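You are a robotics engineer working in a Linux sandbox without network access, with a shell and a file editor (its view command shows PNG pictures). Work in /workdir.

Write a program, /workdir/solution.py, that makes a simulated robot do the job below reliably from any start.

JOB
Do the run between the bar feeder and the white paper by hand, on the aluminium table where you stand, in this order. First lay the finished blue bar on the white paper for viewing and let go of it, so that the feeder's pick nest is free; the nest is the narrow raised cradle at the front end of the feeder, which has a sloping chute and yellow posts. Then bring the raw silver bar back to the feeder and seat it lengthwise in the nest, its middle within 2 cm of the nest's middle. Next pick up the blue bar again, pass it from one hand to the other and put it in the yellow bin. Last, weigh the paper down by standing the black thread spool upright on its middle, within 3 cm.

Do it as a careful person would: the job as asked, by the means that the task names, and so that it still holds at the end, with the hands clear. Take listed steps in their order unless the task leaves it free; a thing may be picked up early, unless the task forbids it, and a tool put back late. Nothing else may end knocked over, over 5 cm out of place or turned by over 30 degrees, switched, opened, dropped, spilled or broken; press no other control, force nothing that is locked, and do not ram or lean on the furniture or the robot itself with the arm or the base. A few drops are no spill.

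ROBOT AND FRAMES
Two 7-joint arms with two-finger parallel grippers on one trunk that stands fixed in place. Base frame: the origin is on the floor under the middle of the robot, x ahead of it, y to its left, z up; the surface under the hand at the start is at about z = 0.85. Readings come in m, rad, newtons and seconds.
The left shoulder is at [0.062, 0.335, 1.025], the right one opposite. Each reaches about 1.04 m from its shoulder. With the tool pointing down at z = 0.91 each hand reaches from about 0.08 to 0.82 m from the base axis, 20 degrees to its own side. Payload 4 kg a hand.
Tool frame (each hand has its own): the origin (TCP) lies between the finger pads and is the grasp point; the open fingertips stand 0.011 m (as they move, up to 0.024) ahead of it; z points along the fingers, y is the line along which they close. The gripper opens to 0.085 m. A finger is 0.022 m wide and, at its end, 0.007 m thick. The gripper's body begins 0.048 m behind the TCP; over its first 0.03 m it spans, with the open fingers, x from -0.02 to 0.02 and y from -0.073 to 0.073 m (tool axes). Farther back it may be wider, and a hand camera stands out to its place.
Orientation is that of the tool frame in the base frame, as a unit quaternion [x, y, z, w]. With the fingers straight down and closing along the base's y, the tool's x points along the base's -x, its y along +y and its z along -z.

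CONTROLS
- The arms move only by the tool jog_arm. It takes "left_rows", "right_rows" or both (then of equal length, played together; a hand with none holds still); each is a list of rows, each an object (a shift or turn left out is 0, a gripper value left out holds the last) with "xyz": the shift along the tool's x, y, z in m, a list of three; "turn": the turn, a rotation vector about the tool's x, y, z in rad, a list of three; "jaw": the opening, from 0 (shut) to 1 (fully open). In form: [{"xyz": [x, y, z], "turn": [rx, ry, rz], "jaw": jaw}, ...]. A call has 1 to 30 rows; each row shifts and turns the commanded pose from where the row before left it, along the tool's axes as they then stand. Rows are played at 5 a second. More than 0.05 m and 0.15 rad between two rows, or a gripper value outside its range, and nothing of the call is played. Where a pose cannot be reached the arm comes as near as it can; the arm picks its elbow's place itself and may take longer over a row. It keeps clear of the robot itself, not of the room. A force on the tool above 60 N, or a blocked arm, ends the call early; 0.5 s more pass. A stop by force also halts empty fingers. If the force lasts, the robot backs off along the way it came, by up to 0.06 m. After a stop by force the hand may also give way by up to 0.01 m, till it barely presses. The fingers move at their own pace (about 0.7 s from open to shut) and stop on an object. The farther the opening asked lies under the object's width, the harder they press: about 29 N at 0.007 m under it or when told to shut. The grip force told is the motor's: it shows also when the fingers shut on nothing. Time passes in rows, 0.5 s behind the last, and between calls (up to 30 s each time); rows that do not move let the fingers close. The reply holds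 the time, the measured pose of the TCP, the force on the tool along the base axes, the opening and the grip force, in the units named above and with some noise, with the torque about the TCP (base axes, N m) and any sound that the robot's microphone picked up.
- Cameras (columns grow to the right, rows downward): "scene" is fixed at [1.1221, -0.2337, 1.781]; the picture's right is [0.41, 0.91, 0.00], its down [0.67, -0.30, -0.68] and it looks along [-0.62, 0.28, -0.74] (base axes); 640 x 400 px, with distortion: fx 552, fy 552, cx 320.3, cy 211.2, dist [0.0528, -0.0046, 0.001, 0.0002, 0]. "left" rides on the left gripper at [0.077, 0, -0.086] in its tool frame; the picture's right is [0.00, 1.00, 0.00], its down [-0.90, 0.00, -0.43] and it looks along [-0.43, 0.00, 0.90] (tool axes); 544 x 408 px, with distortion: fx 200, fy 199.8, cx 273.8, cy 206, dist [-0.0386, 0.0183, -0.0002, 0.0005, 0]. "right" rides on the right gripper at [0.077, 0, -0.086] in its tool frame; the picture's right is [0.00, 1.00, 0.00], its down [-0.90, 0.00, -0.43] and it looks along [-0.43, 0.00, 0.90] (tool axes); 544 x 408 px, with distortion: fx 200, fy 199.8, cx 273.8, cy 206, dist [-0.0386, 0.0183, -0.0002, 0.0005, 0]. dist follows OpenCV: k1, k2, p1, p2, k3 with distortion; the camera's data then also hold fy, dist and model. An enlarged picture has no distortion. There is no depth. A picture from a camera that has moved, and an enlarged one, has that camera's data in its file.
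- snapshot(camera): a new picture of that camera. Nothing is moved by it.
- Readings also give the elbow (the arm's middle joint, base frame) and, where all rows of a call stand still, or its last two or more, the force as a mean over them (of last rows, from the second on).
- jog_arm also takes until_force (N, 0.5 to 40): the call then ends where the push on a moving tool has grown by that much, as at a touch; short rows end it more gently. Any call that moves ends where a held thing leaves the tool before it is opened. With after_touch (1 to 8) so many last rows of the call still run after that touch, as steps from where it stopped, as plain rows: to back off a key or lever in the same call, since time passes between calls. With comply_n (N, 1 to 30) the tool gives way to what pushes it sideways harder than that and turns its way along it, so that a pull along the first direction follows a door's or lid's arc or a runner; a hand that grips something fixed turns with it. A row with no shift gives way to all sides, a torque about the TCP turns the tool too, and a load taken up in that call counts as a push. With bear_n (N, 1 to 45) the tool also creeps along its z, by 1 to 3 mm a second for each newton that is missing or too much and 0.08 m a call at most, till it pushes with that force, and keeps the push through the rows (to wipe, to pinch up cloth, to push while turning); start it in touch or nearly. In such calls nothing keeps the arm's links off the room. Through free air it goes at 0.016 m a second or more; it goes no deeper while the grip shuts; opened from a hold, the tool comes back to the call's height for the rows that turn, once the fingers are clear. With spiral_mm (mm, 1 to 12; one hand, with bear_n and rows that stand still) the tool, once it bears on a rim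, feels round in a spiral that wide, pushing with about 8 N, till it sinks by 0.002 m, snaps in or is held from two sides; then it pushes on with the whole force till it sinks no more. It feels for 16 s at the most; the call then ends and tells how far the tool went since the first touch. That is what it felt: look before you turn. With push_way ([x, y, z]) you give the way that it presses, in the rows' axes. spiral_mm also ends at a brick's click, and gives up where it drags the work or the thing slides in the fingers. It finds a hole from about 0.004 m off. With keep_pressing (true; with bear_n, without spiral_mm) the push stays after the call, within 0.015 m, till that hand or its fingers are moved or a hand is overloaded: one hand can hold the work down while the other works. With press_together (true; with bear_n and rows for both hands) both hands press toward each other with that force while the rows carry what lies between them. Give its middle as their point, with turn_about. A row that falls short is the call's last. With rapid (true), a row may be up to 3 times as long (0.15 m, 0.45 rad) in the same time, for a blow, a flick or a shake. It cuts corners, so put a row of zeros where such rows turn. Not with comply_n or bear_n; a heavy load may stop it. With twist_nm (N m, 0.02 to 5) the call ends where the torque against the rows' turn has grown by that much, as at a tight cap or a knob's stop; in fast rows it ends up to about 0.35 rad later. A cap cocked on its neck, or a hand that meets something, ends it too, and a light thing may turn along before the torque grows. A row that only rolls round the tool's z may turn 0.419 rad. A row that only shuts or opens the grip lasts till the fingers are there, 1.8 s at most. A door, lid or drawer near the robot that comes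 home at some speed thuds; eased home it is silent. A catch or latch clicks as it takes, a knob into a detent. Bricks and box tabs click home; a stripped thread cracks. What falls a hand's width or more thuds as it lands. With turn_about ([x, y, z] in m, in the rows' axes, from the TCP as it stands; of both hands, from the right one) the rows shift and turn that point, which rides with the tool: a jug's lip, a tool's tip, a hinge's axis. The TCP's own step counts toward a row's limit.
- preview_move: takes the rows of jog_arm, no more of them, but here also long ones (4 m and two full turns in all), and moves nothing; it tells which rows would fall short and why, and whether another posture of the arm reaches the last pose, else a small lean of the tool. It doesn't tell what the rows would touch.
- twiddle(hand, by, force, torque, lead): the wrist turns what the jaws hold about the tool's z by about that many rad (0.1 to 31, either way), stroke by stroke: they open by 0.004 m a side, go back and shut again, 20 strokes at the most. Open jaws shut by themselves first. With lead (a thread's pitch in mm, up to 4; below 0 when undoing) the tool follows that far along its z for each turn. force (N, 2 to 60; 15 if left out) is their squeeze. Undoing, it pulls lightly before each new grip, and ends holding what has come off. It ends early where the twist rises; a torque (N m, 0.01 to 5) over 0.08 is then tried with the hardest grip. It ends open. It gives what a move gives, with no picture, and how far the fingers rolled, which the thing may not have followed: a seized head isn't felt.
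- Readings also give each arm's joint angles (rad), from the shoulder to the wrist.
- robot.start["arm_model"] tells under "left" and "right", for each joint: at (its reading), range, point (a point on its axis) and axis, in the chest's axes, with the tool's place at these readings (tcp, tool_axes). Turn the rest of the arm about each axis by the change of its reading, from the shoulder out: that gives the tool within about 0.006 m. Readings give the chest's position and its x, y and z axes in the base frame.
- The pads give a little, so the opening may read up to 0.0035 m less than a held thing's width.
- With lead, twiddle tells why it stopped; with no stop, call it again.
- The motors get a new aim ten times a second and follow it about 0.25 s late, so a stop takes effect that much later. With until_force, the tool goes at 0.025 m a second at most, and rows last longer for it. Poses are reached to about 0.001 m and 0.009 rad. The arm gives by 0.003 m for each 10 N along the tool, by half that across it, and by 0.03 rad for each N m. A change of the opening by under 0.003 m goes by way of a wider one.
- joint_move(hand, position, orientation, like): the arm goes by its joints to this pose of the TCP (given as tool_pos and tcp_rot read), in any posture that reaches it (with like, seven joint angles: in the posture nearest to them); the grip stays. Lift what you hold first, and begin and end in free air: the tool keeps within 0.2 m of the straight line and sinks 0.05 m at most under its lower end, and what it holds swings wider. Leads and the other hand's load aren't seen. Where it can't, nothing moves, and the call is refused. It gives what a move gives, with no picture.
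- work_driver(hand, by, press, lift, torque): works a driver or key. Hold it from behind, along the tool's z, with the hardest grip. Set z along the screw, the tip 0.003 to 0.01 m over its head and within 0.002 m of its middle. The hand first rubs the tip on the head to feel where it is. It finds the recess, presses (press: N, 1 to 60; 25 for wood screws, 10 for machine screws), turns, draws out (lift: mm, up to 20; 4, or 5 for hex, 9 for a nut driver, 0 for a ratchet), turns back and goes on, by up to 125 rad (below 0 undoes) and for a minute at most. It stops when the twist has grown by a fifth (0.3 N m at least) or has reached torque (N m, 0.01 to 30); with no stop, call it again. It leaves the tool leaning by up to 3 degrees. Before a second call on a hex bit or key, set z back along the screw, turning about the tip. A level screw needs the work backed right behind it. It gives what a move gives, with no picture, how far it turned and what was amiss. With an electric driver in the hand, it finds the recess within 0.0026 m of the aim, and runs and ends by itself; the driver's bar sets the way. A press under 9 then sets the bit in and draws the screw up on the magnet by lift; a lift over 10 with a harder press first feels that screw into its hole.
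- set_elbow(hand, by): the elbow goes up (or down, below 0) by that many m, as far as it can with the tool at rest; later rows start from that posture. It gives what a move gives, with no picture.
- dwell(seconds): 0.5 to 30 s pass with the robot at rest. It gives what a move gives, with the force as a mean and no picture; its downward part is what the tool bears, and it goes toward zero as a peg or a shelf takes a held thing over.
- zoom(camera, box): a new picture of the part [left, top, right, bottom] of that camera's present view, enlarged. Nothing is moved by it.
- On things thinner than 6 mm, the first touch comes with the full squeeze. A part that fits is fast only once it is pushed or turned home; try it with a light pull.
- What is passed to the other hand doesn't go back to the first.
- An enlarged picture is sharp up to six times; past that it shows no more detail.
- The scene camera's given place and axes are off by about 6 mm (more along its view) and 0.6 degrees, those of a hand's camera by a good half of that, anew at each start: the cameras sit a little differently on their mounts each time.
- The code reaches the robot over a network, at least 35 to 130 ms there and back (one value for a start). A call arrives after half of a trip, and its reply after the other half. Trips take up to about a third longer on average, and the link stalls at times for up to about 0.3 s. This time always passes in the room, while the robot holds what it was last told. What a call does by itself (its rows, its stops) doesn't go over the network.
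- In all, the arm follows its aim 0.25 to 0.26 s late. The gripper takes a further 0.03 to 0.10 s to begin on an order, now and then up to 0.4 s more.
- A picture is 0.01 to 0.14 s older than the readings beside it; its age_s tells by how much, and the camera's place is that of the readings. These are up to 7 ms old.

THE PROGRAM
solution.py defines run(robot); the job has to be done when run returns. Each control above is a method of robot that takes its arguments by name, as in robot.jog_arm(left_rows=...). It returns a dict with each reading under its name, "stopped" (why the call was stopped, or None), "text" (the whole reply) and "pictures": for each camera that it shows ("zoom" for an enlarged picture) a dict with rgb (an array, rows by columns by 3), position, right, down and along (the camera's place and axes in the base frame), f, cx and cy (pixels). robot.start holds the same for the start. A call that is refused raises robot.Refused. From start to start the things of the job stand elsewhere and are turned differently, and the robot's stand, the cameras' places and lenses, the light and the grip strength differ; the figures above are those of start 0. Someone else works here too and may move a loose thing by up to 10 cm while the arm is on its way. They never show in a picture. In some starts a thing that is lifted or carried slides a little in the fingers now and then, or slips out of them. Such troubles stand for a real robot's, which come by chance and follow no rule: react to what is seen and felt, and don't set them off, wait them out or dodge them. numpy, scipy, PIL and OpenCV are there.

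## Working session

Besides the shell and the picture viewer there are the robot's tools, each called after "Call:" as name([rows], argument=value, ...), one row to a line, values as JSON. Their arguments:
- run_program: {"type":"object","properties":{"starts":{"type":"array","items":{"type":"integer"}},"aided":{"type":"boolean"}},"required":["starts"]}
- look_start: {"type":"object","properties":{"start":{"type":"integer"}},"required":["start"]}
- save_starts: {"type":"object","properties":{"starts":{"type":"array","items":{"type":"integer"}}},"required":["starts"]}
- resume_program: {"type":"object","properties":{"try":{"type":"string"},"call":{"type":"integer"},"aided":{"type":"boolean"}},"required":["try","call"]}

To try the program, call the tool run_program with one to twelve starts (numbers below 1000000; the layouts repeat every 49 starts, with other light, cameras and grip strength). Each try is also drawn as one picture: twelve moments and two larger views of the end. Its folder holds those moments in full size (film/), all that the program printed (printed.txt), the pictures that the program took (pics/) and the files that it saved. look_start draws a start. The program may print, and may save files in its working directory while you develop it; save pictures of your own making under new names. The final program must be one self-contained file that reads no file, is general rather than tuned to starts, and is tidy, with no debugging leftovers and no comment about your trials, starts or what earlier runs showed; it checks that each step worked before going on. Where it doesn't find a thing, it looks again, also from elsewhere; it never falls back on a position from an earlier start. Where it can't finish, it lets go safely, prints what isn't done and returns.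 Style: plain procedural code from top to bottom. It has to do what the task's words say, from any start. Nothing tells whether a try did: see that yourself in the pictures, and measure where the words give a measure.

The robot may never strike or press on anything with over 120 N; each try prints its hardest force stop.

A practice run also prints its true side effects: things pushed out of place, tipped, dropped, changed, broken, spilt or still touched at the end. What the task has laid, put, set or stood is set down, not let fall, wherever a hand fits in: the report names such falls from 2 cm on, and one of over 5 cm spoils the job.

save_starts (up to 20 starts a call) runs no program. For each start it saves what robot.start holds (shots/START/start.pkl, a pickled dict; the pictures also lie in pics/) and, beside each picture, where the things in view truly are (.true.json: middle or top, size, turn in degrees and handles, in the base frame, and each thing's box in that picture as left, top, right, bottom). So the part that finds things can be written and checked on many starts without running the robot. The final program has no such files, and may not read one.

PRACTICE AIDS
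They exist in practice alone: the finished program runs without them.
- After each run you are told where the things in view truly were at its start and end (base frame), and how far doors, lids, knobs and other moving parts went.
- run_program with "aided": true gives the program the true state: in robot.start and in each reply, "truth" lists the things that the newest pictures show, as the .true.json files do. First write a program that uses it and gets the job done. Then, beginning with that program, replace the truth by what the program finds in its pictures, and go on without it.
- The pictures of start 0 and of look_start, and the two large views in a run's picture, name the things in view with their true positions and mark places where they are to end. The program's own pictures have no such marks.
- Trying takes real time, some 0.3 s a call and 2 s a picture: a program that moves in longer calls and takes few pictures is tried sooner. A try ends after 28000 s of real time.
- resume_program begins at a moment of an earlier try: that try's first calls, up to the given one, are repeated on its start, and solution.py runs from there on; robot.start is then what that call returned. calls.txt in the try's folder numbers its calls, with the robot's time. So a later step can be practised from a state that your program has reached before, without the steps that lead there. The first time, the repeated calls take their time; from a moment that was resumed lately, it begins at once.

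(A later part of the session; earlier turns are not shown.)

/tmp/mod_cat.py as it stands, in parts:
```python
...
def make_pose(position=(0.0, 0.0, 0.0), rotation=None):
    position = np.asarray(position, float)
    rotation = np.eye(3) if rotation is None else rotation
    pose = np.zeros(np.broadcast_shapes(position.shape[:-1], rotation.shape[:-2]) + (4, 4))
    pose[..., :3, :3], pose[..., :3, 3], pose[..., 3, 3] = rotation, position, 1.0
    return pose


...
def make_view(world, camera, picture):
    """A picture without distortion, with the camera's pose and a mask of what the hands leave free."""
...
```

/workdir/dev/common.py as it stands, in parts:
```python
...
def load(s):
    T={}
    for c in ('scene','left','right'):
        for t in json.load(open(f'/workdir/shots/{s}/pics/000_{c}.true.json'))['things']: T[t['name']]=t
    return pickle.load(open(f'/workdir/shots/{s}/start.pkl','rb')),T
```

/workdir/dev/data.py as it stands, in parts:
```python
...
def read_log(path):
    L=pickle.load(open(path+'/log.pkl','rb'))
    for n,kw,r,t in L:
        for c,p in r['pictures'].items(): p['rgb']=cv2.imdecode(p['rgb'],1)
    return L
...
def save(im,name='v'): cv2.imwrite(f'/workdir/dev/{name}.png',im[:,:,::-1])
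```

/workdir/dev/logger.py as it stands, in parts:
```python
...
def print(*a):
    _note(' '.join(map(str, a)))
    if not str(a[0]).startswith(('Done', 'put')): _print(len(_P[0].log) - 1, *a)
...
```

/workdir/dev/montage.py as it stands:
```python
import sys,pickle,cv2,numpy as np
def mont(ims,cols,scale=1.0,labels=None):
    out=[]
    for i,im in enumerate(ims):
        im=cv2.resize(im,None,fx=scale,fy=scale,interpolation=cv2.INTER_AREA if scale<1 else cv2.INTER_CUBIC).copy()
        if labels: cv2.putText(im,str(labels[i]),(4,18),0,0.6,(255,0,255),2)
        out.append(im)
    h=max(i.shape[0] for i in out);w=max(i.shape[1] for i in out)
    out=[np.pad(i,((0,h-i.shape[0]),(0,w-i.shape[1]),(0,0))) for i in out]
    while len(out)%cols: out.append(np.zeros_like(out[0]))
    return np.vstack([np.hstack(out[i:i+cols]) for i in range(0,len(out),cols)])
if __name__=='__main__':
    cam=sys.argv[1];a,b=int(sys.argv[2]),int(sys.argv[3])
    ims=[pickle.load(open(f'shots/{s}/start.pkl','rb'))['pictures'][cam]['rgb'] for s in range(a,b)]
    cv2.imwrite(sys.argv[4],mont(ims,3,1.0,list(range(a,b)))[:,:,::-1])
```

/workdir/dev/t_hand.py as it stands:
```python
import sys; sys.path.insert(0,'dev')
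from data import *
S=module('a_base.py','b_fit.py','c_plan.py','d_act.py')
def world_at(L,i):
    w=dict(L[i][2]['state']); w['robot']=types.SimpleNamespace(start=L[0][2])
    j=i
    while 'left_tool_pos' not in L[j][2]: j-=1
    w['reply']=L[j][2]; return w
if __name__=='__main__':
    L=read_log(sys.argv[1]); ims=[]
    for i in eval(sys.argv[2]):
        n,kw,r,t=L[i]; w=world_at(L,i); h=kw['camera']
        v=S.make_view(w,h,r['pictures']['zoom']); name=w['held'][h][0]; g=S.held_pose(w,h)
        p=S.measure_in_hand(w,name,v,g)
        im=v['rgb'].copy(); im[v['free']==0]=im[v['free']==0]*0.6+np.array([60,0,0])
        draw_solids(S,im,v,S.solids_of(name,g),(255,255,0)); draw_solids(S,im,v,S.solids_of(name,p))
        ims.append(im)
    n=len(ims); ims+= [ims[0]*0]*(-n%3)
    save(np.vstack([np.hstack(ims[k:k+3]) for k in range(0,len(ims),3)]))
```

```bash
cd /workdir && cat src/a_base.py; cat build.sh; ls dev runs
```

```text
"""Blue bar to the paper, raw bar into the nest, blue bar by handover to the bin, spool on the paper.

Poses are 4 x 4 matrices in the base frame. Shapes are written in millimetres and used in metres.
A solid is (pose, half sizes, corner radius); the hand is a set of balls.
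"""
import heapq
import itertools

import cv2
import numpy as np
from scipy.optimize import least_squares
from scipy.spatial.transform import Rotation

MM = 0.001
TABLE = 0.85
UP = np.array([0.0, 0.0, 1.0])
DOWN = np.diag([1.0, -1.0, -1.0])
FULL_OPENING = 0.085
PINCH = np.array([0.0, 0.0, 0.014])  # where the fingertips hold a bar, in the tool frame
WRIST_BACK, UPPER_ARM, FOREARM, ARM_RADIUS = 0.3095, 0.4208, 0.3143, 0.07
FULL_SPAN = 0.724  # from shoulder to wrist; any more and the elbow may lock straight
OTHER = {"left": "right", "right": "left"}
SHOULDER = {"left": np.array([0.062, 0.335, 1.025]), "right": np.array([0.062, -0.335, 1.025])}

BARS = ("blue bar", "raw bar")
BAR, CHAMFER = np.array([52.5, 12.5, 12.5]) * MM, 1.7 * MM
PAPER = np.array([108.0, 139.7, 0.0]) * MM
SPOOL_RADIUS = {"black spool": 35.5 * MM, "white spool": 28.5 * MM}
SPOOL_HEIGHT = 90 * MM
BIN_FLOOR, OVER_BIN = 4 * MM, 136 * MM
NEST_HEIGHT = 76 * MM
NEST_SLOPE = np.radians(38)

# For each thing to be carried: its width, the openings to take and to leave it with, and how far the empty hand
# and the loaded hand draw away from where it rests.
WIDTH = {"blue bar": 0.025, "raw bar": 0.025, "black spool": 0.071}
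OPENINGS = {"blue bar": (0.033, 0.041, 0.052), "raw bar": (0.033, 0.041, 0.052), "black spool": (FULL_OPENING,)}
RELEASE = {"blue bar": 0.04, "raw bar": 0.04, "black spool": FULL_OPENING}
HOVER = {"blue bar": 0.05, "raw bar": 0.05, "black spool": 0.075}
LIFT = {"blue bar": 0.045, "raw bar": 0.045, "black spool": 0.056}

# Feeder parts as (x0, x1, y0, y1, z0, z1) from the middle of a seated bar; x runs along the nest.
FEEDER_LEVEL = {
    "end stop": (-65, -54.5, -19.5, 16, -76, 24.5),
    "beam": (-65, 195, -25, 22, -76, -35),
    "web": (-54, 195, -8, 18, -35, -20),
    "near rail": (35, 51, 22, 228, -76, -58),
    "far rail": (185, 201, 22, 228, -76, -58),
    "near strut": (43, 53, 133, 149, -58, 112),
    "near post": (37, 47, 196, 216, -58, 125),
    "far post": (189, 199, 196, 216, -58, 125),
    "near post head": (37, 47, 188, 226, 125, 184),
    "far post head": (189, 199, 188, 226, 125, 184),
    "cover": (196, 480, -25, 44, -76, 40.5),
    "room wall": (-1500, 900, 311, 1500, -900, 900),
    "side desk": (-300, 900, -1500, -940, -900, 400),
}
FEEDER_HULL = (-80, 480, -55, 240, -76, 130)
TABLE_TOP = (-450, 500, -890, 311, -76, 400)
# The same for the parts that follow the slope: y runs up the chute, z stands out of it.
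FEEDER_SLOPED = {
    "floor": (-54, 195, -17.7, 12.7, -19, -12.7),
    "flap": (-54, -19.4, 13, 33, -17, -12.9),
    "near lip": (-54, -19.4, -17.6, -12.6, -12.7, 3.6),
    "far lip": (17, 180, -17.6, -12.6, -12.7, 3.6),
    "ram": (180, 196, -12, 12, -12, 11),
    "chute": (53.5, 182.5, 13, 252, -19, -12.7),
    "near chute wall": (53.5, 63, 16, 252, -12.7, 10.8),
    "far chute wall": (173, 182.5, 16, 252, -12.7, 10.8),
    "near sensor": (-41.5, -31.5, -39, -17.6, -7.5, 2.5),
    "far sensor": (132, 142, -39, -17.6, -7.5, 2.5),
}
# The bin, from the middle of its base; its low front is at +x.
BIN_PARTS = {
    "back": (-117.5, -110, -75, 75, 0, 125),
    "back lip": (-117.5, -101, -75, 75, 105, 125),
    "front": (109, 116, -75, 75, 0, 80),
    "one corner": (112, 117.5, 61, 75, 0, 125),
    "other corner": (112, 117.5, -75, -61, 0, 125),
    "one side": (-117.5, 117.5, 71, 75, 0, 125),
    "other side": (-117.5, 117.5, -75, -71, 0, 125),
    "one foot": (-117.5, 117.5, 68.5, 75, 0, 70),
    "other foot": (-117.5, 117.5, -75, -68.5, 0, 70),
}
# A hand as an obstacle to the other, in its tool frame.
HAND_PARTS = {
    "fingers": (-11.5, 11.5, -42, 42, -25, 24),
    "links": (-20, 20, -73, 73, -100, -18),
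    "body": (-46, 46, -46, 46, -350, -55),
    "camera": (-56, 101, -48, 48, -165, -72),
}
PALM = (-19, 19, -40, 40, -100, -53)


class Trouble(Exception):
    """Something didn't go as planned; the step may be tried again."""


# ---------------------------------------------------------------- geometry

def make_pose(position=(0.0, 0.0, 0.0), rotation=None):
    position = np.asarray(position, float)
    rotation = np.eye(3) if rotation is None else rotation
    pose = np.zeros(np.broadcast_shapes(position.shape[:-1], rotation.shape[:-2]) + (4, 4))
    pose[..., :3, :3], pose[..., :3, 3], pose[..., 3, 3] = rotation, position, 1.0
    return pose


def turn(vector):
    return Rotation.from_rotvec(np.reshape(vector, (-1, 3))).as_matrix().reshape(np.shape(vector) + (3,))


def turn_vector(rotation):
    return Rotation.from_matrix(rotation).as_rotvec()


def about(axis, angle):
    return turn(np.multiply.outer(angle, np.eye(3)["xyz".index(axis)]))


def unit(vector):
    return vector / np.maximum(np.linalg.norm(vector, axis=-1, keepdims=True), 1e-12)


def wrap(angle):
    return (angle + np.pi) % (2 * np.pi) - np.pi


def grid(*values):
    return [axis.ravel().astype(float) for axis in np.meshgrid(*values, indexing="ij")]


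def flat_pose(x, y, z, yaw):
    return make_pose(np.stack(np.broadcast_arrays(x, y, z), -1), about("z", yaw))


def yaw_of(pose):
    return np.arctan2(pose[..., 1, 0], pose[..., 0, 0])


def shifted(pose, shift):
    pose = pose.copy()
    pose[..., :3, 3] += shift
    return pose


def apply(pose, points):
    return points @ np.swapaxes(pose[..., :3, :3], -1, -2) + pose[..., None, :3, 3]


def corners(half):
    return np.array(list(itertools.product((-1, 1), repeat=3))) * half


def ring(radius, height, count=24):
    angle = np.arange(count) * 2 * np.pi / count
    return np.column_stack([radius * np.cos(angle), radius * np.sin(angle), np.full(count, height)])


def part_solids(pose, parts):
    limits = [np.reshape(part, (3, 2)) * MM for part in parts]
    return [(pose @ make_pose(box.mean(1)), (box[:, 1] - box[:, 0]) / 2, 0.0) for box in limits]


def seat_of(feeder):
    return feeder @ make_pose(rotation=about("x", NEST_SLOPE))


def resting_height(name):
    return SPOOL_HEIGHT / 2 if name in SPOOL_RADIUS else BAR[2]


def solids_of(name, pose):
    if name == "feeder":
        return part_solids(pose, FEEDER_LEVEL.values()) + part_solids(seat_of(pose), FEEDER_SLOPED.values())
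    if name == "bin":
        return part_solids(pose, BIN_PARTS.values())
    if name in SPOOL_RADIUS:
        thread = (pose @ make_pose([0, 0, -5 * MM]), np.array([0, 0, SPOOL_HEIGHT / 2 - 5 * MM]), SPOOL_RADIUS[name])
        return [thread, (pose, np.array([0, 0, SPOOL_HEIGHT / 2]), 14 * MM)]
    return [] if name == "paper" else [(pose, BAR, 0.0)]


TABLE_SOLID = (make_pose([1.0, 0.0, TABLE - 0.5]), np.array([2.0, 2.0, 0.5]), 0.0)


def obstacles(world, without=None):
    """The solids of all that stands on the table."""
    return [solid for name, pose in world["things"].items() if name != without for solid in solids_of(name, pose)]


def over_table(world, points, margin):
    pose, half, _ = part_solids(world["things"]["feeder"], [TABLE_TOP])[0]
    return np.all(np.abs((points - pose[:3, 3]) @ pose[:3, :2]) < half[:2] - margin, -1)


def distance_to(solid, points):
    """From each of a list of points to the solid; zero or less inside it."""
    pose, half, radius = solid
    local = pose[:3, :3].T.astype(np.float32) @ (points - pose[:3, 3].astype(np.float32)).T
    x, y, z = np.maximum(np.abs(local) - half[:, None].astype(np.float32), 0)
    return np.sqrt(np.maximum(np.sqrt(x * x + y * y) - radius, 0) ** 2 + z * z)


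def clearance(poses, balls, solids):
    """The least gap, up to 40 mm, between the solids and the balls carried to each of a list of poses."""
    gap = np.full(len(poses), 40 * MM)
    for first in range(0, len(poses), 300):
        points = apply(poses[first:first + 300], balls[:, :3]).reshape(-1, 3).astype(np.float32)
        middle, spread = points.mean(0, keepdims=True), np.linalg.norm(points - points.mean(0), axis=1).max()
        for solid in solids:
            if distance_to(solid, middle)[0] < spread + 0.12:
                near = (distance_to(solid, points).reshape(-1, len(balls)) - balls[:, 3]).min(1)
                gap[first:first + 300] = np.minimum(gap[first:first + 300], near)
    return gap


def hidden(eye, points, solids, slack=1.5 * MM):
    """Which points have one of the solids between them and the eye."""
    blocked = np.zeros(len(points), bool)
    length = np.linalg.norm(points - eye, axis=1)
    for pose, half, radius in solids:
        size = half + [0.9 * radius, 0.9 * radius, 0] - 0.2 * MM
        origin = (eye - pose[:3, 3]) @ pose[:3, :3]
        way = unit(points - eye) @ pose[:3, :3] + 1e-12
        first, second = (-size - origin) / way, (size - origin) / way
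        enter, leave = np.minimum(first, second).max(1), np.maximum(first, second).min(1)
        blocked |= (enter < leave) & (enter > 0) & (enter < length - slack)
    return blocked


# ---------------------------------------------------------------- the hand and the arm

def fingertip(opening):
    """How far the fingertips stand ahead of the TCP; they swing on links 57.5 mm long."""
    return np.sqrt(0.0575 ** 2 - (opening / 2 - 0.0055) ** 2) - 0.033


def hand_balls(opening):
    """The hand as rows of (x, y, z, radius) in the tool frame."""
    inner, tip = opening / 2 / MM, fingertip(opening) / MM
    driver = np.interp(inner, [0, 21, 42.5], [-62, -71, -87])
    bones = [((-7.5, -2.5, 2.5, 7.5), (inner + 3.75, tip - 3.5), (inner + 3.75, tip - 34), 7, 3.75),
             ((-3.5, 3.5), (inner + 10, tip - 11), (inner + 10, tip - 40), 5, 4),
             ((-6, 6), (inner + 23, tip - 50), (60, driver), 5, 8),
             ((-12.5, 0, 12.5), (inner + 7, tip - 47), (13, -74), 5, 7),
             ((-8, 8), (9, -57), (9, -57), 1, 12),
             ((0,), (19, -76), (19, -95), 2, 23)]
    balls = [(x, side * y, z, radius) for xs, first, last, count, radius in bones
             for x in xs for side in (-1, 1) for y, z in np.linspace(first, last, count)]
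    balls += [(0, 0, z, 39) for z in (-120, -145, -170)] + [(0, 0, z, 48) for z in range(-200, -331, -32)]
    balls += [(80, 0, -95, 21), (55, 0, -112, 9), (-38, 0, -90, 18), (-38, 0, -106, 18)]
    balls += [(57, y, -147, 16) for y in (-32, -11, 11, 32)]
    return np.array(balls) * MM


def body_balls(name):
    """A bar or spool as balls in its own frame."""
    if name in SPOOL_RADIUS:
        points = np.vstack([ring(SPOOL_RADIUS[name] - 8 * MM, z * MM, 14) for z in (-37, -17, 3, 25)])
        return np.column_stack([points, np.full(len(points), 8 * MM)])
    x, y, z = grid(np.linspace(-47.5, 47.5, 12), (-7.5, 7.5), (-7.5, 7.5))
    return np.column_stack([x, y, z, np.full(len(x), 5)]) * MM


def swing_of(axis):
    """The shortest turn from straight down to this direction, as a rotation vector."""
    return unit(np.cross(-UP, axis)) * np.arccos(np.clip(-axis[..., 2:], -1, 1))


def wrist_of(poses):
    return poses[..., :3, 3] - WRIST_BACK * poses[..., :3, 2]


def bearing_of(hand, poses):
    way = poses[..., :3, 3] - SHOULDER[hand]
    return np.arctan2(way[..., 1], way[..., 0])


def twist_of(hand, poses):
    """The tool's roll, zero with the camera turned away from the shoulder; the last joint ends near pi."""
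    level = np.swapaxes(turn(swing_of(poses[..., :3, 2])), -1, -2) @ poses[..., :3, :3]
    return wrap(yaw_of(level) - bearing_of(hand, poses))


def upper_arm(way):
    """From the shoulder to the elbow at its highest, given the way from the shoulder to the wrist."""
    span = np.linalg.norm(way, axis=-1, keepdims=True)
    along = np.clip((span ** 2 + UPPER_ARM ** 2 - FOREARM ** 2) / (2 * span), 0, UPPER_ARM)
    return unit(way) * along + unit(UP - unit(way) * unit(way)[..., 2:]) * np.sqrt(UPPER_ARM ** 2 - along ** 2)


def strain(hand, poses):
    """Zero for easy poses, growing toward the arm's limits, infinite beyond them."""
    way = wrist_of(poses) - SHOULDER[hand]
    span, forearm, fingers = np.linalg.norm(way, axis=-1), unit(way - upper_arm(way)), poses[..., :3, 2]
    bend = np.arccos(np.clip(np.sum(forearm * fingers, -1), -1, 1))
    fold = np.sum(np.cross(unit(np.cross(UP, way)), forearm) * fingers, -1)
    roll = np.arccos(np.clip(np.sum(unit(np.cross(fingers, forearm)) * poses[..., :3, 1], -1), -1, 1))
    load = np.stack([1 + (span - FULL_SPAN) / 0.038, (0.36 - span) / 0.07, (bend - 1.8) / 0.2,
                     (0.5 - fold) / 0.8, (np.abs(twist_of(hand, poses)) - 1.7) / 0.9,
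                     (0.2 - wrist_of(poses)[..., 0]) / 0.1, (0.25 - np.hypot(way[..., 0], way[..., 1])) / 0.08,
                     (fingers[..., 2] + 0.6) / 0.4, (roll - 2.3) / 0.6 * (bend > 0.5)])
    return np.where(load.max(0) > 1, np.inf, np.sum(np.maximum(load, 0) ** 2, 0))


def awkwardness(world, hand, poses):
    """The strain, and more where even a raised elbow comes near the wall, or where the arm has failed to get to.

    An upper arm that leans back from the wrist may lean that far toward the wall on the way there.
    """
    costs, wrists = strain(hand, poses), wrist_of(poses)
    if "feeder" in world["things"]:
        wall = part_solids(world["things"]["feeder"], [FEEDER_LEVEL["room wall"]])[0]
        way = (wrists - SHOULDER[hand]).reshape(-1, 3)
        arm = upper_arm(way)
        gap = distance_to(wall, SHOULDER[hand] + arm) + np.minimum(np.sum(arm[:, :2] * unit(way[:, :2]), 1), 0)
        costs += (np.maximum(ARM_RADIUS + 0.035 - gap.reshape(costs.shape), 0) / 0.025) ** 2
    return costs + sum(1.0 * (np.linalg.norm(wrists - wrist, axis=-1) < 0.06) for wrist in world["dead ends"])


def arm_at(world, hand, angles):
    """At these joint angles: a point on each joint's axis, these axes, and the tool's pose."""
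    model = world["robot"].start["arm_model"][hand]
    points, axes = np.array(model["point"])[..., None], np.array(model["axis"])
    turns = turn(axes * (angles - model["at"])[:, None])
    links = [make_pose(world["reply"]["chest position"], np.transpose(world["reply"]["chest axes"]))]
    for joint in make_pose((points - turns @ points)[..., 0], turns):
        links.append(links[-1] @ joint)
    tool, links = links[-1] @ make_pose(model["tcp"], np.transpose(model["tool_axes"])), np.array(links[:-1])
    return (links[:, :3, :3] @ points)[..., 0] + links[:, :3, 3], (links[:, :3, :3] @ axes[..., None])[..., 0], tool


def arm_along(world, hand, path):
    """The joint angles and the links' gap to the room along the path; the arm goes with the least joint motion."""
    angles, links = [np.array(world["reply"][hand + "_joint angles"])], []
    for pose in [*path, path[-1]]:
        points, axes, tool = arm_at(world, hand, angles[-1])
        rates = np.hstack([np.cross(axes, tool[:3, 3] - points), axes])
        error = np.r_[(pose - tool)[:3, 3], turn_vector(pose[:3, :3] @ tool[:3, :3].T)]
        angles.append(angles[-1] + rates @ np.linalg.solve(rates.T @ rates + 1e-4 * np.eye(6), error))
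        links += [(points[1] + points[3]) / 2, points[3], (points[3] + points[5]) / 2]
    gaps = clearance(make_pose(links), np.array([[0, 0, 0, ARM_RADIUS]]), obstacles(world))
    return np.array(angles[:-1]), gaps.reshape(-1, 3).min(1)


def leaning_pose(position, lean, heading=0.0):
    """The tool pointing down, then leant outward along the heading, with the camera on top."""
    return make_pose(position, about("z", heading) @ about("y", -lean) @ DOWN)


def path_between(hand, first, last, step, step_turn):
    """Poses along a straight line, eased at both ends, that never roll the last joint through its end."""
    ends = np.array([first, last])
    swing = swing_of(ends[:, :3, 2])
    roll = twist_of(hand, ends) + bearing_of(hand, ends)
    size = max(np.linalg.norm(last[:3, 3] - first[:3, 3]) / step,
               (np.linalg.norm(swing[1] - swing[0]) + abs(roll[1] - roll[0])) / step_turn)
    pace = np.r_[0.4, np.ones(int(size)), 0.4] if size > 0.8 else np.ones(1)
    share = np.cumsum(pace) / pace.sum()
    rotation = turn(swing[0] + np.outer(share, swing[1] - swing[0])) @ about("z", roll[0] + share * (roll[1] - roll[0]))
    return make_pose(first[:3, 3] + np.outer(share, last[:3, 3] - first[:3, 3]), rotation @ DOWN)


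def path_through(hand, poses, step, step_turn):
    """Poses along the lines from each pose to the next, drawn in where they would stretch the arm too far."""
    legs = [(first, last) for first, last in zip(poses, poses[1:]) if not np.allclose(first, last)] or [poses[-2:]]
    path = np.concatenate([path_between(hand, first, last, step, step_turn) for first, last in legs])
    way = wrist_of(path) - SHOULDER[hand]
    return shifted(path, unit(way) * np.minimum(FULL_SPAN + MM - np.linalg.norm(way, axis=1, keepdims=True), 0))


def tool_pose(world, hand):
    reply = world["reply"]
    return make_pose(reply[hand + "_tool_pos"], Rotation.from_quat(reply[hand + "_tcp_rot"]).as_matrix())


def opening_of(world, hand):
    return float(np.clip(world["reply"][hand + "_opening"], 0, FULL_OPENING))


def held_pose(world, hand):
    return tool_pose(world, hand) @ np.linalg.inv(world["held"][hand][1])


def load_balls(world, hand):
    """The hand with what it holds."""
    balls = hand_balls(opening_of(world, hand))
    if hand in world["held"]:
        name, grip = world["held"][hand]
        body = body_balls(name)
        balls = np.vstack([balls, np.column_stack([apply(np.linalg.inv(grip), body[:, :3]), body[:, 3]])])
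    return balls


# ---------------------------------------------------------------- pictures

def camera_pose(world, camera):
    if camera in SHOULDER:
        return tool_pose(world, camera) @ world["mount"][camera]
    picture = world["robot"].start["pictures"][camera]
    axes = np.column_stack([picture["right"], picture["down"], picture["along"]])
    return make_pose(picture["position"], Rotation.from_matrix(axes).as_matrix())


def project(view, points):
    local = (points - view["pose"][:3, 3]) @ view["pose"][:3, :3]
    return local[..., :2] / np.maximum(local[..., 2:], 1e-3) * view["f"] + view["centre"]


def rays(view, pixels):
    flat = (np.asarray(pixels, float) - view["centre"]) / view["f"]
    return unit(np.concatenate([flat, np.ones_like(flat[..., :1])], -1) @ view["pose"][:3, :3].T)


def make_view(world, camera, picture):
    """A picture without distortion, with the camera's pose and a mask of what the hands leave free."""
    rgb = np.ascontiguousarray(picture["rgb"], np.uint8)
    height, width = rgb.shape[:2]
    free = np.ones((height, width), np.uint8)
    if picture.get("dist") is not None:
        lens = np.array([[picture["f"], 0, picture["cx"]], [0, picture["fy"], picture["cy"]], [0, 0, 1]], float)
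        ideal = lens.copy()
        ideal[1, 1] = picture["f"]
        maps = cv2.initUndistortRectifyMap(lens, np.array(picture["dist"], float), None, ideal, (width, height),
                                           cv2.CV_32FC1)
        rgb = cv2.remap(rgb, *maps, cv2.INTER_CUBIC, borderMode=cv2.BORDER_REPLICATE)
        free = cv2.remap(free, *maps, cv2.INTER_NEAREST)
    view = {"camera": camera, "rgb": rgb, "f": float(picture["f"]), "centre": np.array([picture["cx"], picture["cy"]]),
            "pose": camera_pose(world, camera), "maps": {}}
    pixels = np.stack(np.meshgrid(np.arange(1.5, width, 4), np.arange(1.5, height, 4)), -1)
    way = rays(view, pixels).astype(np.float32)
    for hand in SHOULDER:
        balls = load_balls(world, hand)
        offset = apply(tool_pose(world, hand), balls[:, :3]) - view["pose"][:3, 3]
        span, radius = np.linalg.norm(offset, axis=1), balls[:, 3] + 2 * MM
        keep = (span > radius + 0.01) & ((hand != camera) | (balls[:, 2] > -0.08))
        covered = (way @ unit(offset[keep]).T.astype(np.float32) > np.sqrt(1 - (radius / span)[keep] ** 2)).any(-1)
        free[cv2.resize(covered.astype(np.uint8), (width, height), interpolation=cv2.INTER_NEAREST) > 0] = 0
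    view["free"] = cv2.erode(free, np.ones((5, 5), np.uint8), borderValue=0)
    return view


def wide_view(world, camera):
    return make_view(world, camera, world["robot"].snapshot(camera=camera)["pictures"][camera])


def close_view(world, hand, point, radius):
    """An enlarged picture of the ball of this radius round the point."""
    lens = world["robot"].start["pictures"][hand]
    height, width = lens["rgb"].shape[:2]
    camera = {"pose": camera_pose(world, hand), "f": lens["f"], "centre": np.array([lens["cx"], lens["cy"]])}
    half = lens["f"] * radius / np.linalg.norm(point - camera["pose"][:3, 3])
    half = np.clip(half, height / 12, height / 2) * np.array([width / height, 1])
    middle = np.clip(project(camera, point), half, np.array([width, height]) - half)
    box = [int(round(value)) for value in (*(middle - half), *(middle + half))]
    return make_view(world, hand, world["robot"].zoom(camera=hand, box=box)["pictures"]["zoom"])


def new_world(robot):
    """What the program knows: readings, things' poses, which are measured, grips, spots used, places not reached."""
    mount = make_pose([0.077, 0.0, -0.086], about("y", np.radians(-25.5)) @ about("z", np.pi / 2))
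    return {"robot": robot, "reply": robot.start, "mount": {hand: mount for hand in SHOULDER},
            "things": {}, "measured": set(), "held": {}, "spots": [], "dead ends": [], "passed": False}
#!/bin/sh
cd /workdir
cat src/a_base.py src/b_fit.py src/c_plan.py src/d_act.py > solution.py
[ "$1" = clean ] || cat dev/logger.py >> solution.py
python3 -m pyflakes solution.py 2>/dev/null; python3 -c "import ast;ast.parse(open('solution.py').read())"; wc -l solution.py
dev:
blue.pkl
build_drop.sh
build_resume.py
collect1.py
common.py
data.py
dropper.py
elb.npy
f1.txt
f2.txt
fake.py
grid.py
lib0.py
logger.py
m0.png
m1.png
m2.png
meas.py
mk_blue.py
montage.py
moves.pkl
o2.txt
pic.py
show.py
slider.py
src_bak_010
src_bak_016
src_bak_022
src_bak_026
stress.py
t_44.py
t_44b.py
t_75.py
t_bin.py
t_bins.py
t_cal.py
t_dark.py
t_elb.py
t_elb2.py
t_elb3.py
t_empty.py
t_f15.py
t_far.py
t_find.py
t_hand.py
t_ik.py
t_inhand.py
t_lie.py
t_look.py
t_lying.py
t_lying2.py
t_lying3.py
t_moves.py
t_opt.py
t_paper.py
t_plan.py
t_raw.py
t_slips.py
t_spool.py
t_survey.py
t_sv.py
t_tilt.py
t_v.py
tri.py
unused.py
v.png
v2.png

runs:
003_start0
004_start0
005_start0
006_start10
006_start12
006_start13
006_start15
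006_start16
006_start17
006_start18
006_start19
006_start2
006_start24
006_start3
006_start4
007_start0
008_start0
008_start1
008_start10
008_start12
008_start13
008_start16
008_start17
008_start18
008_start19
008_start21
008_start26
008_start3
009_start0
009_start1
009_start13
009_start16
009_start18
009_start2
009_start21
009_start32
009_start35
009_start4
009_start6
009_start8
010_start11
010_start14
010_start15
010_start20
010_start22
010_start23
010_start24
010_start25
010_start27
010_start5
010_start7
010_start9
011_start28
011_start29
011_start3
011_start30
011_start31
011_start33
011_start34
011_start36
011_start37
011_start38
011_start39
011_start5
012_start30
013_start30
014_start30
015_start38
016_start1
016_start10
016_start16
016_start28
016_start3
016_start32
016_start35
016_start36
017_start10
018_start10
018_start36
019_start10
019_start16
019_start5
020_start16
020_start22
021_start51
021_start53
021_start55
021_start57
021_start61
021_start62
021_start64
021_start66
021_start67
021_start68
021_start70
021_start75
022_start56
022_start57
022_start58
022_start60
022_start63
022_start69
022_start71
022_start72
022_start73
022_start74
022_start75
022_start76
023_start40
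023_start41
023_start42
023_start43
023_start44
023_start45
023_start46
023_start47
023_start48
023_start77
023_start78
023_start79
025_start142
025_start191
025_start49
025_start50
025_start52
025_start54
025_start59
025_start65
025_start80
025_start81
025_start82
025_start93
026_start101
026_start103
026_start108
026_start122
026_start240
026_start83
026_start84
026_start85
026_start86
026_start87
026_start88
026_start99
027_start100
027_start102
027_start104
027_start105
027_start106
027_start107
027_start109
027_start110
027_start111
027_start112
027_start113
027_start115
```

```bash
cd /workdir && cat dev/logger.py dev/t_paper.py dev/pic.py; cat runs/027_start111/pics/267_zoom.json; ls runs/026_start99; grep -l "slipped" runs/02*/printed.txt | wc -l
```

```text
# ---- development logger
import pickle as _pickle, time as _time, copy as _copy, traceback as _tb
_real_run = run
_W = [None]; _TRUTH = {}; _EV = []; _P = [None]
_KEY = {'blue bar':'finished anodised bar','raw bar':'raw aluminium bar','black spool':'thread spool','white spool':'part-used thread spool','bin':'done bin','feeder':'bar feeder','paper':'sheet of paper'}
_new_world = new_world
def new_world(robot):
    _W[0] = _new_world(robot); return _W[0]
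def _state():
    w = _W[0]
    return w and _copy.deepcopy({k: v for k, v in w.items() if k not in ('robot', 'reply')})
class _Proxy:
    def __init__(s, robot):
        s._r = robot; s.start = robot.start; s.Refused = robot.Refused; s.log = []
        s._add('start', {}, robot.start)
    def _add(s, name, kw, rep):
        r = {k: v for k, v in rep.items() if k not in ('scene', 'left', 'right', 'zoom', 'pictures')}
        r['pictures'] = {c: dict(p, rgb=cv2.imencode('.png', p['rgb'])[1]) for c, p in rep.get('pictures', {}).items()}
        for t in rep.get('truth', []): _TRUTH[t['name']] = t
        r['state'] = _state()
        s.log.append((name, kw, r, '/'.join(f.name for f in _tb.extract_stack()[:-2] if f.name not in ('run','<module>','attempt','call','wrapped') and 'solution' in f.filename)))
    def __getattr__(s, name):
        def call(**kw):
            rep = getattr(s._r, name)(**kw)
            s._add(name, kw, rep)
            if name == 'set_elbow': _note('set_elbow ' + rep['text'][:0] + str(rep[kw['hand'] + '_elbow']))
            if rep.get('stopped'): _note('STOP ' + rep['stopped'].replace('stopped in ', '').replace(': the force on the tool changed by as much as was asked', ' touch').split(';')[0])
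            return rep
        return call
def _note(text): _EV.append('%d %s' % (len(_P[0].log) - 1, text))
def _err(name, pose):
    t = _TRUTH.get(_KEY[name])
    if pose is None: return 'None'
    if not t: return str(np.round(pose[:3, 3], 3))
    c = np.array(t.get('centre', t.get('top')), float) - {'feeder': np.array([.207, .095, .055]), 'bin': np.array([0, 0, .004])}.get(name, 0)
    return 'err ' + str(np.round((pose[:3, 3] - c) * 1000).astype(int))
def _wrap(fn, say):
    def wrapped(*a, **k):
        r = fn(*a, **k); _note(say(r, *a, **k)); return r
    return wrapped
_score = [0]
_fit_thing = fit_thing
def fit_thing(*a, **k):
    r = _fit_thing(*a, **k); _score[0] = r[1]; return r
def _g(g):
    c = g @ np.array([0, 0, .014, 1]); return 'p%.0f a%.1f h%.1f' % (np.degrees(np.arctan2(-g[0, 2], -g[2, 2])), c[0] * 1e3, c[2] * 1e3)
measure = _wrap(measure, lambda r, w, n, v, g: 'measure %s x%d %s sc %.2f' % (n, len(v), _err(n, r), _score[0]))
measure_in_hand = _wrap(measure_in_hand, lambda r, w, h, v: 'in hand %s %s sc %.2f moved %s %.0f deg' % (w['held'][h][0], _err(w['held'][h][0], r), _score[0], np.round((np.linalg.inv(held_pose(w, h)) @ r)[[0, 2], 3] * 1e3), np.degrees((np.linalg.inv(held_pose(w, h)) @ r)[0, 2])))
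choose_pick = _wrap(choose_pick, lambda r, w, h, n, p: 'pick %s by %s for %s: %s op %.0f in %s out %s' % (n, r[0], r[1], _g(r[2][1]), r[2][2] * 1e3, np.round(unit(r[2][3][0]), 1), np.round(unit(r[2][3][1]), 1)))
import sys as _sys
_creep = creep
def creep(world, hand, goal, step, force):
    r = _creep(world, hand, goal, step, force); f = _sys._getframe(1)
    if f.f_code.co_name == 'put' and (r or force == 2.5):
        v = f.f_locals
        _note('put %s %s %s %.1f %s' % (v['name'], v['place'], r, (tool_pose(world, hand) - v['pose'])[:3, 3] @ unit(v['way_in']) * 1e3, world['reply'][hand + '_force']))
    return r
plan_handover = _wrap(plan_handover, lambda r, *a: 'handover %s' % (r and _g(r[2])))
mount_error = _wrap(mount_error, lambda r, *a: 'mount %s' % np.round(r[:3, 3] * 1e3, 1))
_print = print
def print(*a):
    _note(' '.join(map(str, a)))
    if not str(a[0]).startswith(('Done', 'put')): _print(len(_P[0].log) - 1, *a)
def run(robot):
    p = _P[0] = _Proxy(robot); t = _time.time()
    try: _real_run(p)
    finally:
        _pickle.dump(p.log, open('log.pkl', 'wb')); open('events.txt', 'w').write('\n'.join(_EV) + '\n')
        _print('real %.0f s, calls %d, robot time %.0f' % (_time.time() - t, len(p.log), _W[0]['reply']['time']))
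import glob,re,numpy as np
for f in sorted(glob.glob('/workdir/runs/*/events.txt')):
    t=open(f).read()
    p=[]
    for m in re.finditer(r'(\d+) measure paper x\d (err )?\[([^\]]*)\]',t):
        p.append((int(m[1]),np.array(m[3].split(),float)[:2]*(1 if m[2] else 1000),bool(m[2])))
    if len(p)>1 and not p[0][2]:
        print(f.split('/')[-2],'slips',t.count('slipped'),[ (i,int(np.linalg.norm(v-p[0][1]))) for i,v,_ in p[1:]])
import sys; sys.path.insert(0,'/workdir/dev')
from t_hand import *
# usage: pic.py cols scale run:call[:thing,thing] ...
ims=[];cache={}
for a in sys.argv[3:]:
    path,i,*names=a.split(':');i=int(i);path='/workdir/runs/'+path
    if path not in cache: cache={path:read_log(path)}
    L=cache[path];n,kw,r,t=L[i];w=world_at(L,i);cam=kw['camera'];v=S.make_view(w,cam,list(r['pictures'].values())[0]);im=v['rgb'].copy()
    for nm in (names[0].split(',') if names else []):
        nm=[k for k in list(w['things'])+[x[0] for x in w['held'].values()] if k.startswith(nm)]
        if nm: P=w['things'].get(nm[0]);P=S.held_pose(w,cam) if P is None else P;draw_solids(S,im,v,S.solids_of(nm[0],P) or [(P,S.PAPER,0.)])
    ims.append(im)
save(mont(ims,int(sys.argv[1]),float(sys.argv[2]),[a.split('start')[1] for a in sys.argv[3:]]))
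{"position": [0.5925, -0.1034, 1.2048], "right": [-0.104, -0.9946, 0.0015], "down": [-0.9894, 0.1036, 0.1014], "along": [-0.101, 0.009, -0.9948], "f": 379.8, "cx": 282.5, "cy": 330.7, "age_s": 0.037}calls.txt
events.txt
film
film.png
log.pkl
pics
printed.txt
solution.py
32
```

```bash
cd /workdir && sed -n 1,40p dev/t_hand.py && cat dev/build_resume.py && python3 dev/t_paper.py | tail -45
```

```text
import sys; sys.path.insert(0,'dev')
from data import *
S=module('a_base.py','b_fit.py','c_plan.py','d_act.py')
def world_at(L,i):
    w=dict(L[i][2]['state']); w['robot']=types.SimpleNamespace(start=L[0][2])
    j=i
    while 'left_tool_pos' not in L[j][2]: j-=1
    w['reply']=L[j][2]; return w
if __name__=='__main__':
    L=read_log(sys.argv[1]); ims=[]
    for i in eval(sys.argv[2]):
        n,kw,r,t=L[i]; w=world_at(L,i); h=kw['camera']
        v=S.make_view(w,h,r['pictures']['zoom']); name=w['held'][h][0]; g=S.held_pose(w,h)
        p=S.measure_in_hand(w,name,v,g)
        im=v['rgb'].copy(); im[v['free']==0]=im[v['free']==0]*0.6+np.array([60,0,0])
        draw_solids(S,im,v,S.solids_of(name,g),(255,255,0)); draw_solids(S,im,v,S.solids_of(name,p))
        ims.append(im)
    n=len(ims); ims+= [ims[0]*0]*(-n%3)
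    save(np.vstack([np.hstack(ims[k:k+3]) for k in range(0,len(ims),3)]))
# usage: build_resume.py RUN CALL "python statements using world"
import sys,pickle,base64,subprocess,copy
import numpy as np
run,call,code=sys.argv[1],int(sys.argv[2]),sys.argv[3]
L=pickle.load(open('/workdir/runs/'+run+'/log.pkl','rb'))
start=dict(L[0][2]);start.pop('state',None)
state=L[min(call+1,len(L)-1)][2]['state']
papers=[r['state']['things']['paper'] for n,kw,r,t in L if r['state'] and 'paper' in r['state']['measured']]
state.setdefault("paper's place",papers[0][:3,3])
blob=base64.b64encode(pickle.dumps((start,state))).decode()
subprocess.run(['/workdir/build.sh'])
open('/workdir/solution.py','a').write('''
import base64 as _b64
_START,_STATE=_pickle.loads(_b64.b64decode(%r))
for _p in _START['pictures'].values(): _p['rgb']=cv2.imdecode(_p['rgb'],1)
def _real_run(robot):
    now=robot.start; robot.start=_START
    world=new_world(robot); world.update(_STATE); world['reply']=now
%s
'''%(blob,'\n'.join('    '+l for l in code.split('\n'))))
021_start57 slips 4 [(60, 2), (182, 18), (206, 1), (219, 7), (245, 7)]
021_start61 slips 0 [(84, 1), (155, 1), (179, 1)]
021_start62 slips 0 [(61, 3), (122, 1), (147, 2)]
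021_start64 slips 2 [(66, 1), (175, 1), (200, 2)]
021_start66 slips 4 [(64, 13), (241, 14), (255, 1), (277, 1)]
021_start67 slips 0 [(62, 3), (118, 1), (143, 8)]
021_start68 slips 0 [(65, 0), (140, 1), (165, 1)]
021_start70 slips 0 [(64, 1), (121, 1), (145, 1)]
021_start75 slips 8 [(64, 2)]
022_start56 slips 0 [(63, 1), (120, 1), (144, 2)]
022_start57 slips 4 [(54, 0), (72, 0), (92, 1), (126, 2), (182, 2), (202, 1), (234, 1)]
022_start58 slips 0 [(62, 1), (130, 1), (157, 2)]
022_start60 slips 1 [(65, 1), (175, 1), (202, 2)]
022_start63 slips 2 [(54, 1), (90, 2), (166, 1), (191, 1)]
022_start69 slips 2 [(60, 1), (121, 1), (140, 0), (159, 1), (190, 1)]
022_start71 slips 0 [(71, 0), (129, 1), (155, 6)]
022_start72 slips 0 [(60, 2), (114, 1), (137, 4)]
022_start73 slips 0 [(63, 1), (123, 1), (151, 1)]
022_start74 slips 1 [(65, 1), (128, 0), (147, 2), (170, 3)]
022_start75 slips 5 [(67, 1), (236, 5), (260, 5)]
022_start76 slips 0 [(63, 2), (123, 1), (147, 2)]
025_start142 slips 0 [(64, 0), (87, 1), (152, 1), (179, 2)]
025_start191 slips 6 [(64, 1), (79, 1), (105, 1), (125, 24), (161, 25), (265, 25), (279, 1), (287, 1), (311, 13), (335, 12)]
025_start49 slips 0 [(61, 1), (132, 0), (157, 1)]
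025_start50 slips 0 [(67, 0), (178, 0), (207, 1)]
025_start52 slips 0 [(86, 2), (164, 0), (190, 1)]
025_start54 slips 3 [(54, 0), (89, 1), (193, 1), (206, 1), (237, 2)]
025_start59 slips 3 [(46, 1), (82, 1), (231, 1), (258, 1)]
025_start65 slips 0 [(70, 0), (140, 2), (166, 4)]
025_start80 slips 0 [(65, 2), (124, 1), (152, 4)]
025_start81 slips 4 [(60, 1), (87, 1), (209, 6), (227, 6), (253, 8)]
025_start82 slips 0 [(65, 1), (122, 2), (149, 0)]
025_start93 slips 0 [(65, 2), (91, 1), (160, 1), (184, 1)]
026_start101 slips 5 [(53, 1), (73, 1), (104, 1), (223, 0), (246, 0)]
026_start103 slips 2 [(64, 1), (184, 8), (209, 7)]
026_start108 slips 0 [(62, 1), (124, 1), (153, 1)]
026_start122 slips 7 [(70, 1), (105, 2), (134, 2), (280, 3), (295, 3), (313, 3), (345, 2)]
026_start240 slips 0 [(64, 0), (87, 1), (147, 1), (174, 1)]
026_start83 slips 0 [(65, 0), (133, 1), (144, 0), (174, 1)]
026_start84 slips 0 [(67, 1), (133, 0), (159, 1)]
026_start85 slips 0 [(70, 0), (133, 1), (163, 1)]
026_start86 slips 4 [(54, 8), (90, 7), (208, 7), (233, 10)]
026_start87 slips 2 [(80, 3), (171, 1), (198, 1)]
026_start88 slips 0 [(62, 1), (121, 1), (152, 1)]
026_start99 slips 1 [(62, 0), (148, 1), (172, 3)]
```

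```bash
cd /workdir && cat > dev/mk_paper.py <<'E'
import sys; sys.path.insert(0,'/workdir/dev')
from t_hand import *
import glob,re,json,pickle
out=[]
for f in sorted(glob.glob('/workdir/runs/02[1256]*/events.txt')):
    run=f[:-11]; t=open(f).read()
    ms=list(re.finditer(r'(\d+) measure paper x(\d) (\S.*) sc',t))
    if not ms: continue
    L=read_log(run)
    for m in ms:
        i,k=int(m[1]),int(m[2])
        idx=[j for j in range(i,0,-1) if L[j][0]=='zoom'][:k][::-1]
        vs=[S.make_view(world_at(L,j),L[j][1]['camera'],L[j][2]['pictures']['zoom']) for j in idx]
        w=L[i][2]['state']; res=None if m[3]=='None' else L[i+1][2]['state']['things']['paper'] if i+1<len(L) else None
        for v in vs: v['rgb']=cv2.imencode('.png',v['rgb'])[1]; v['free']=cv2.imencode('.png',v['free'])[1]
        out.append((run.split('/')[-1],i,vs,w,res,m[3]))
pickle.dump(out,open('/workdir/dev/paper.pkl','wb')); print(len(out), sum(o[5]=='None' for o in out))
E
OMP_NUM_THREADS=1 python3 dev/mk_paper.py
```

```text
226 1
```

```bash
cd /workdir && cat > dev/t_bent.py <<'E'
import sys; sys.path.insert(0,'/workdir/dev')
from t_hand import *
from montage import mont
import json,pickle,glob,time
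def pic_view(run,k):
    d=json.load(open(f'/workdir/runs/{run}/pics/{k:03d}_zoom.json')); rgb=cv2.imread(f'/workdir/runs/{run}/pics/{k:03d}_zoom.png')[:,:,::-1].copy()
    R=S.Rotation.from_matrix(np.column_stack([d['right'],d['down'],d['along']])).as_matrix()
    free=np.ones(rgb.shape[:2],np.uint8); free[cv2.dilate((rgb.max(2)<70).astype(np.uint8),np.ones((25,25)))>0]=0
    return dict(camera='left',rgb=rgb,f=d['f'],centre=np.array([d['cx'],d['cy']]),pose=S.make_pose(d['position'],R),maps={},free=free)
def dataset():
    D=pickle.load(open('/workdir/dev/paper.pkl','rb'))
    for o in D:
        for v in o[2]: v['rgb']=cv2.imdecode(v['rgb'],1); v['free']=cv2.imdecode(v['free'],0)
    return D
if __name__=='__main__':
    run='027_start111'; ims=[]
    ks=sorted(int(f.split('/')[-1].split('_')[0]) for f in glob.glob(f'/workdir/runs/{run}/pics/*zoom.png'))
    ks=[k for k in ks if k>=175 and (lambda im:(im.min(2)>190).mean()>0.15 and im[:,:,0].mean()>140)(cv2.imread(f'/workdir/runs/{run}/pics/{k:03d}_zoom.png')) and json.load(open(f'/workdir/runs/{run}/pics/{k:03d}_zoom.json'))['f']<470]
    print(ks)
    save(mont([cv2.resize(pic_view(run,k)['rgb'],(200,150)) for k in ks],9,1,ks))
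E
OMP_NUM_THREADS=1 python3 dev/t_bent.py
```

```text
[175, 177, 201, 209, 210, 236, 237, 267, 269, 273, 275, 277, 279, 286, 288, 290, 292, 365, 498, 500, 506, 508, 510, 512, 662, 664, 666, 668, 675, 677, 680, 682, 841, 977, 979, 985, 988]
```

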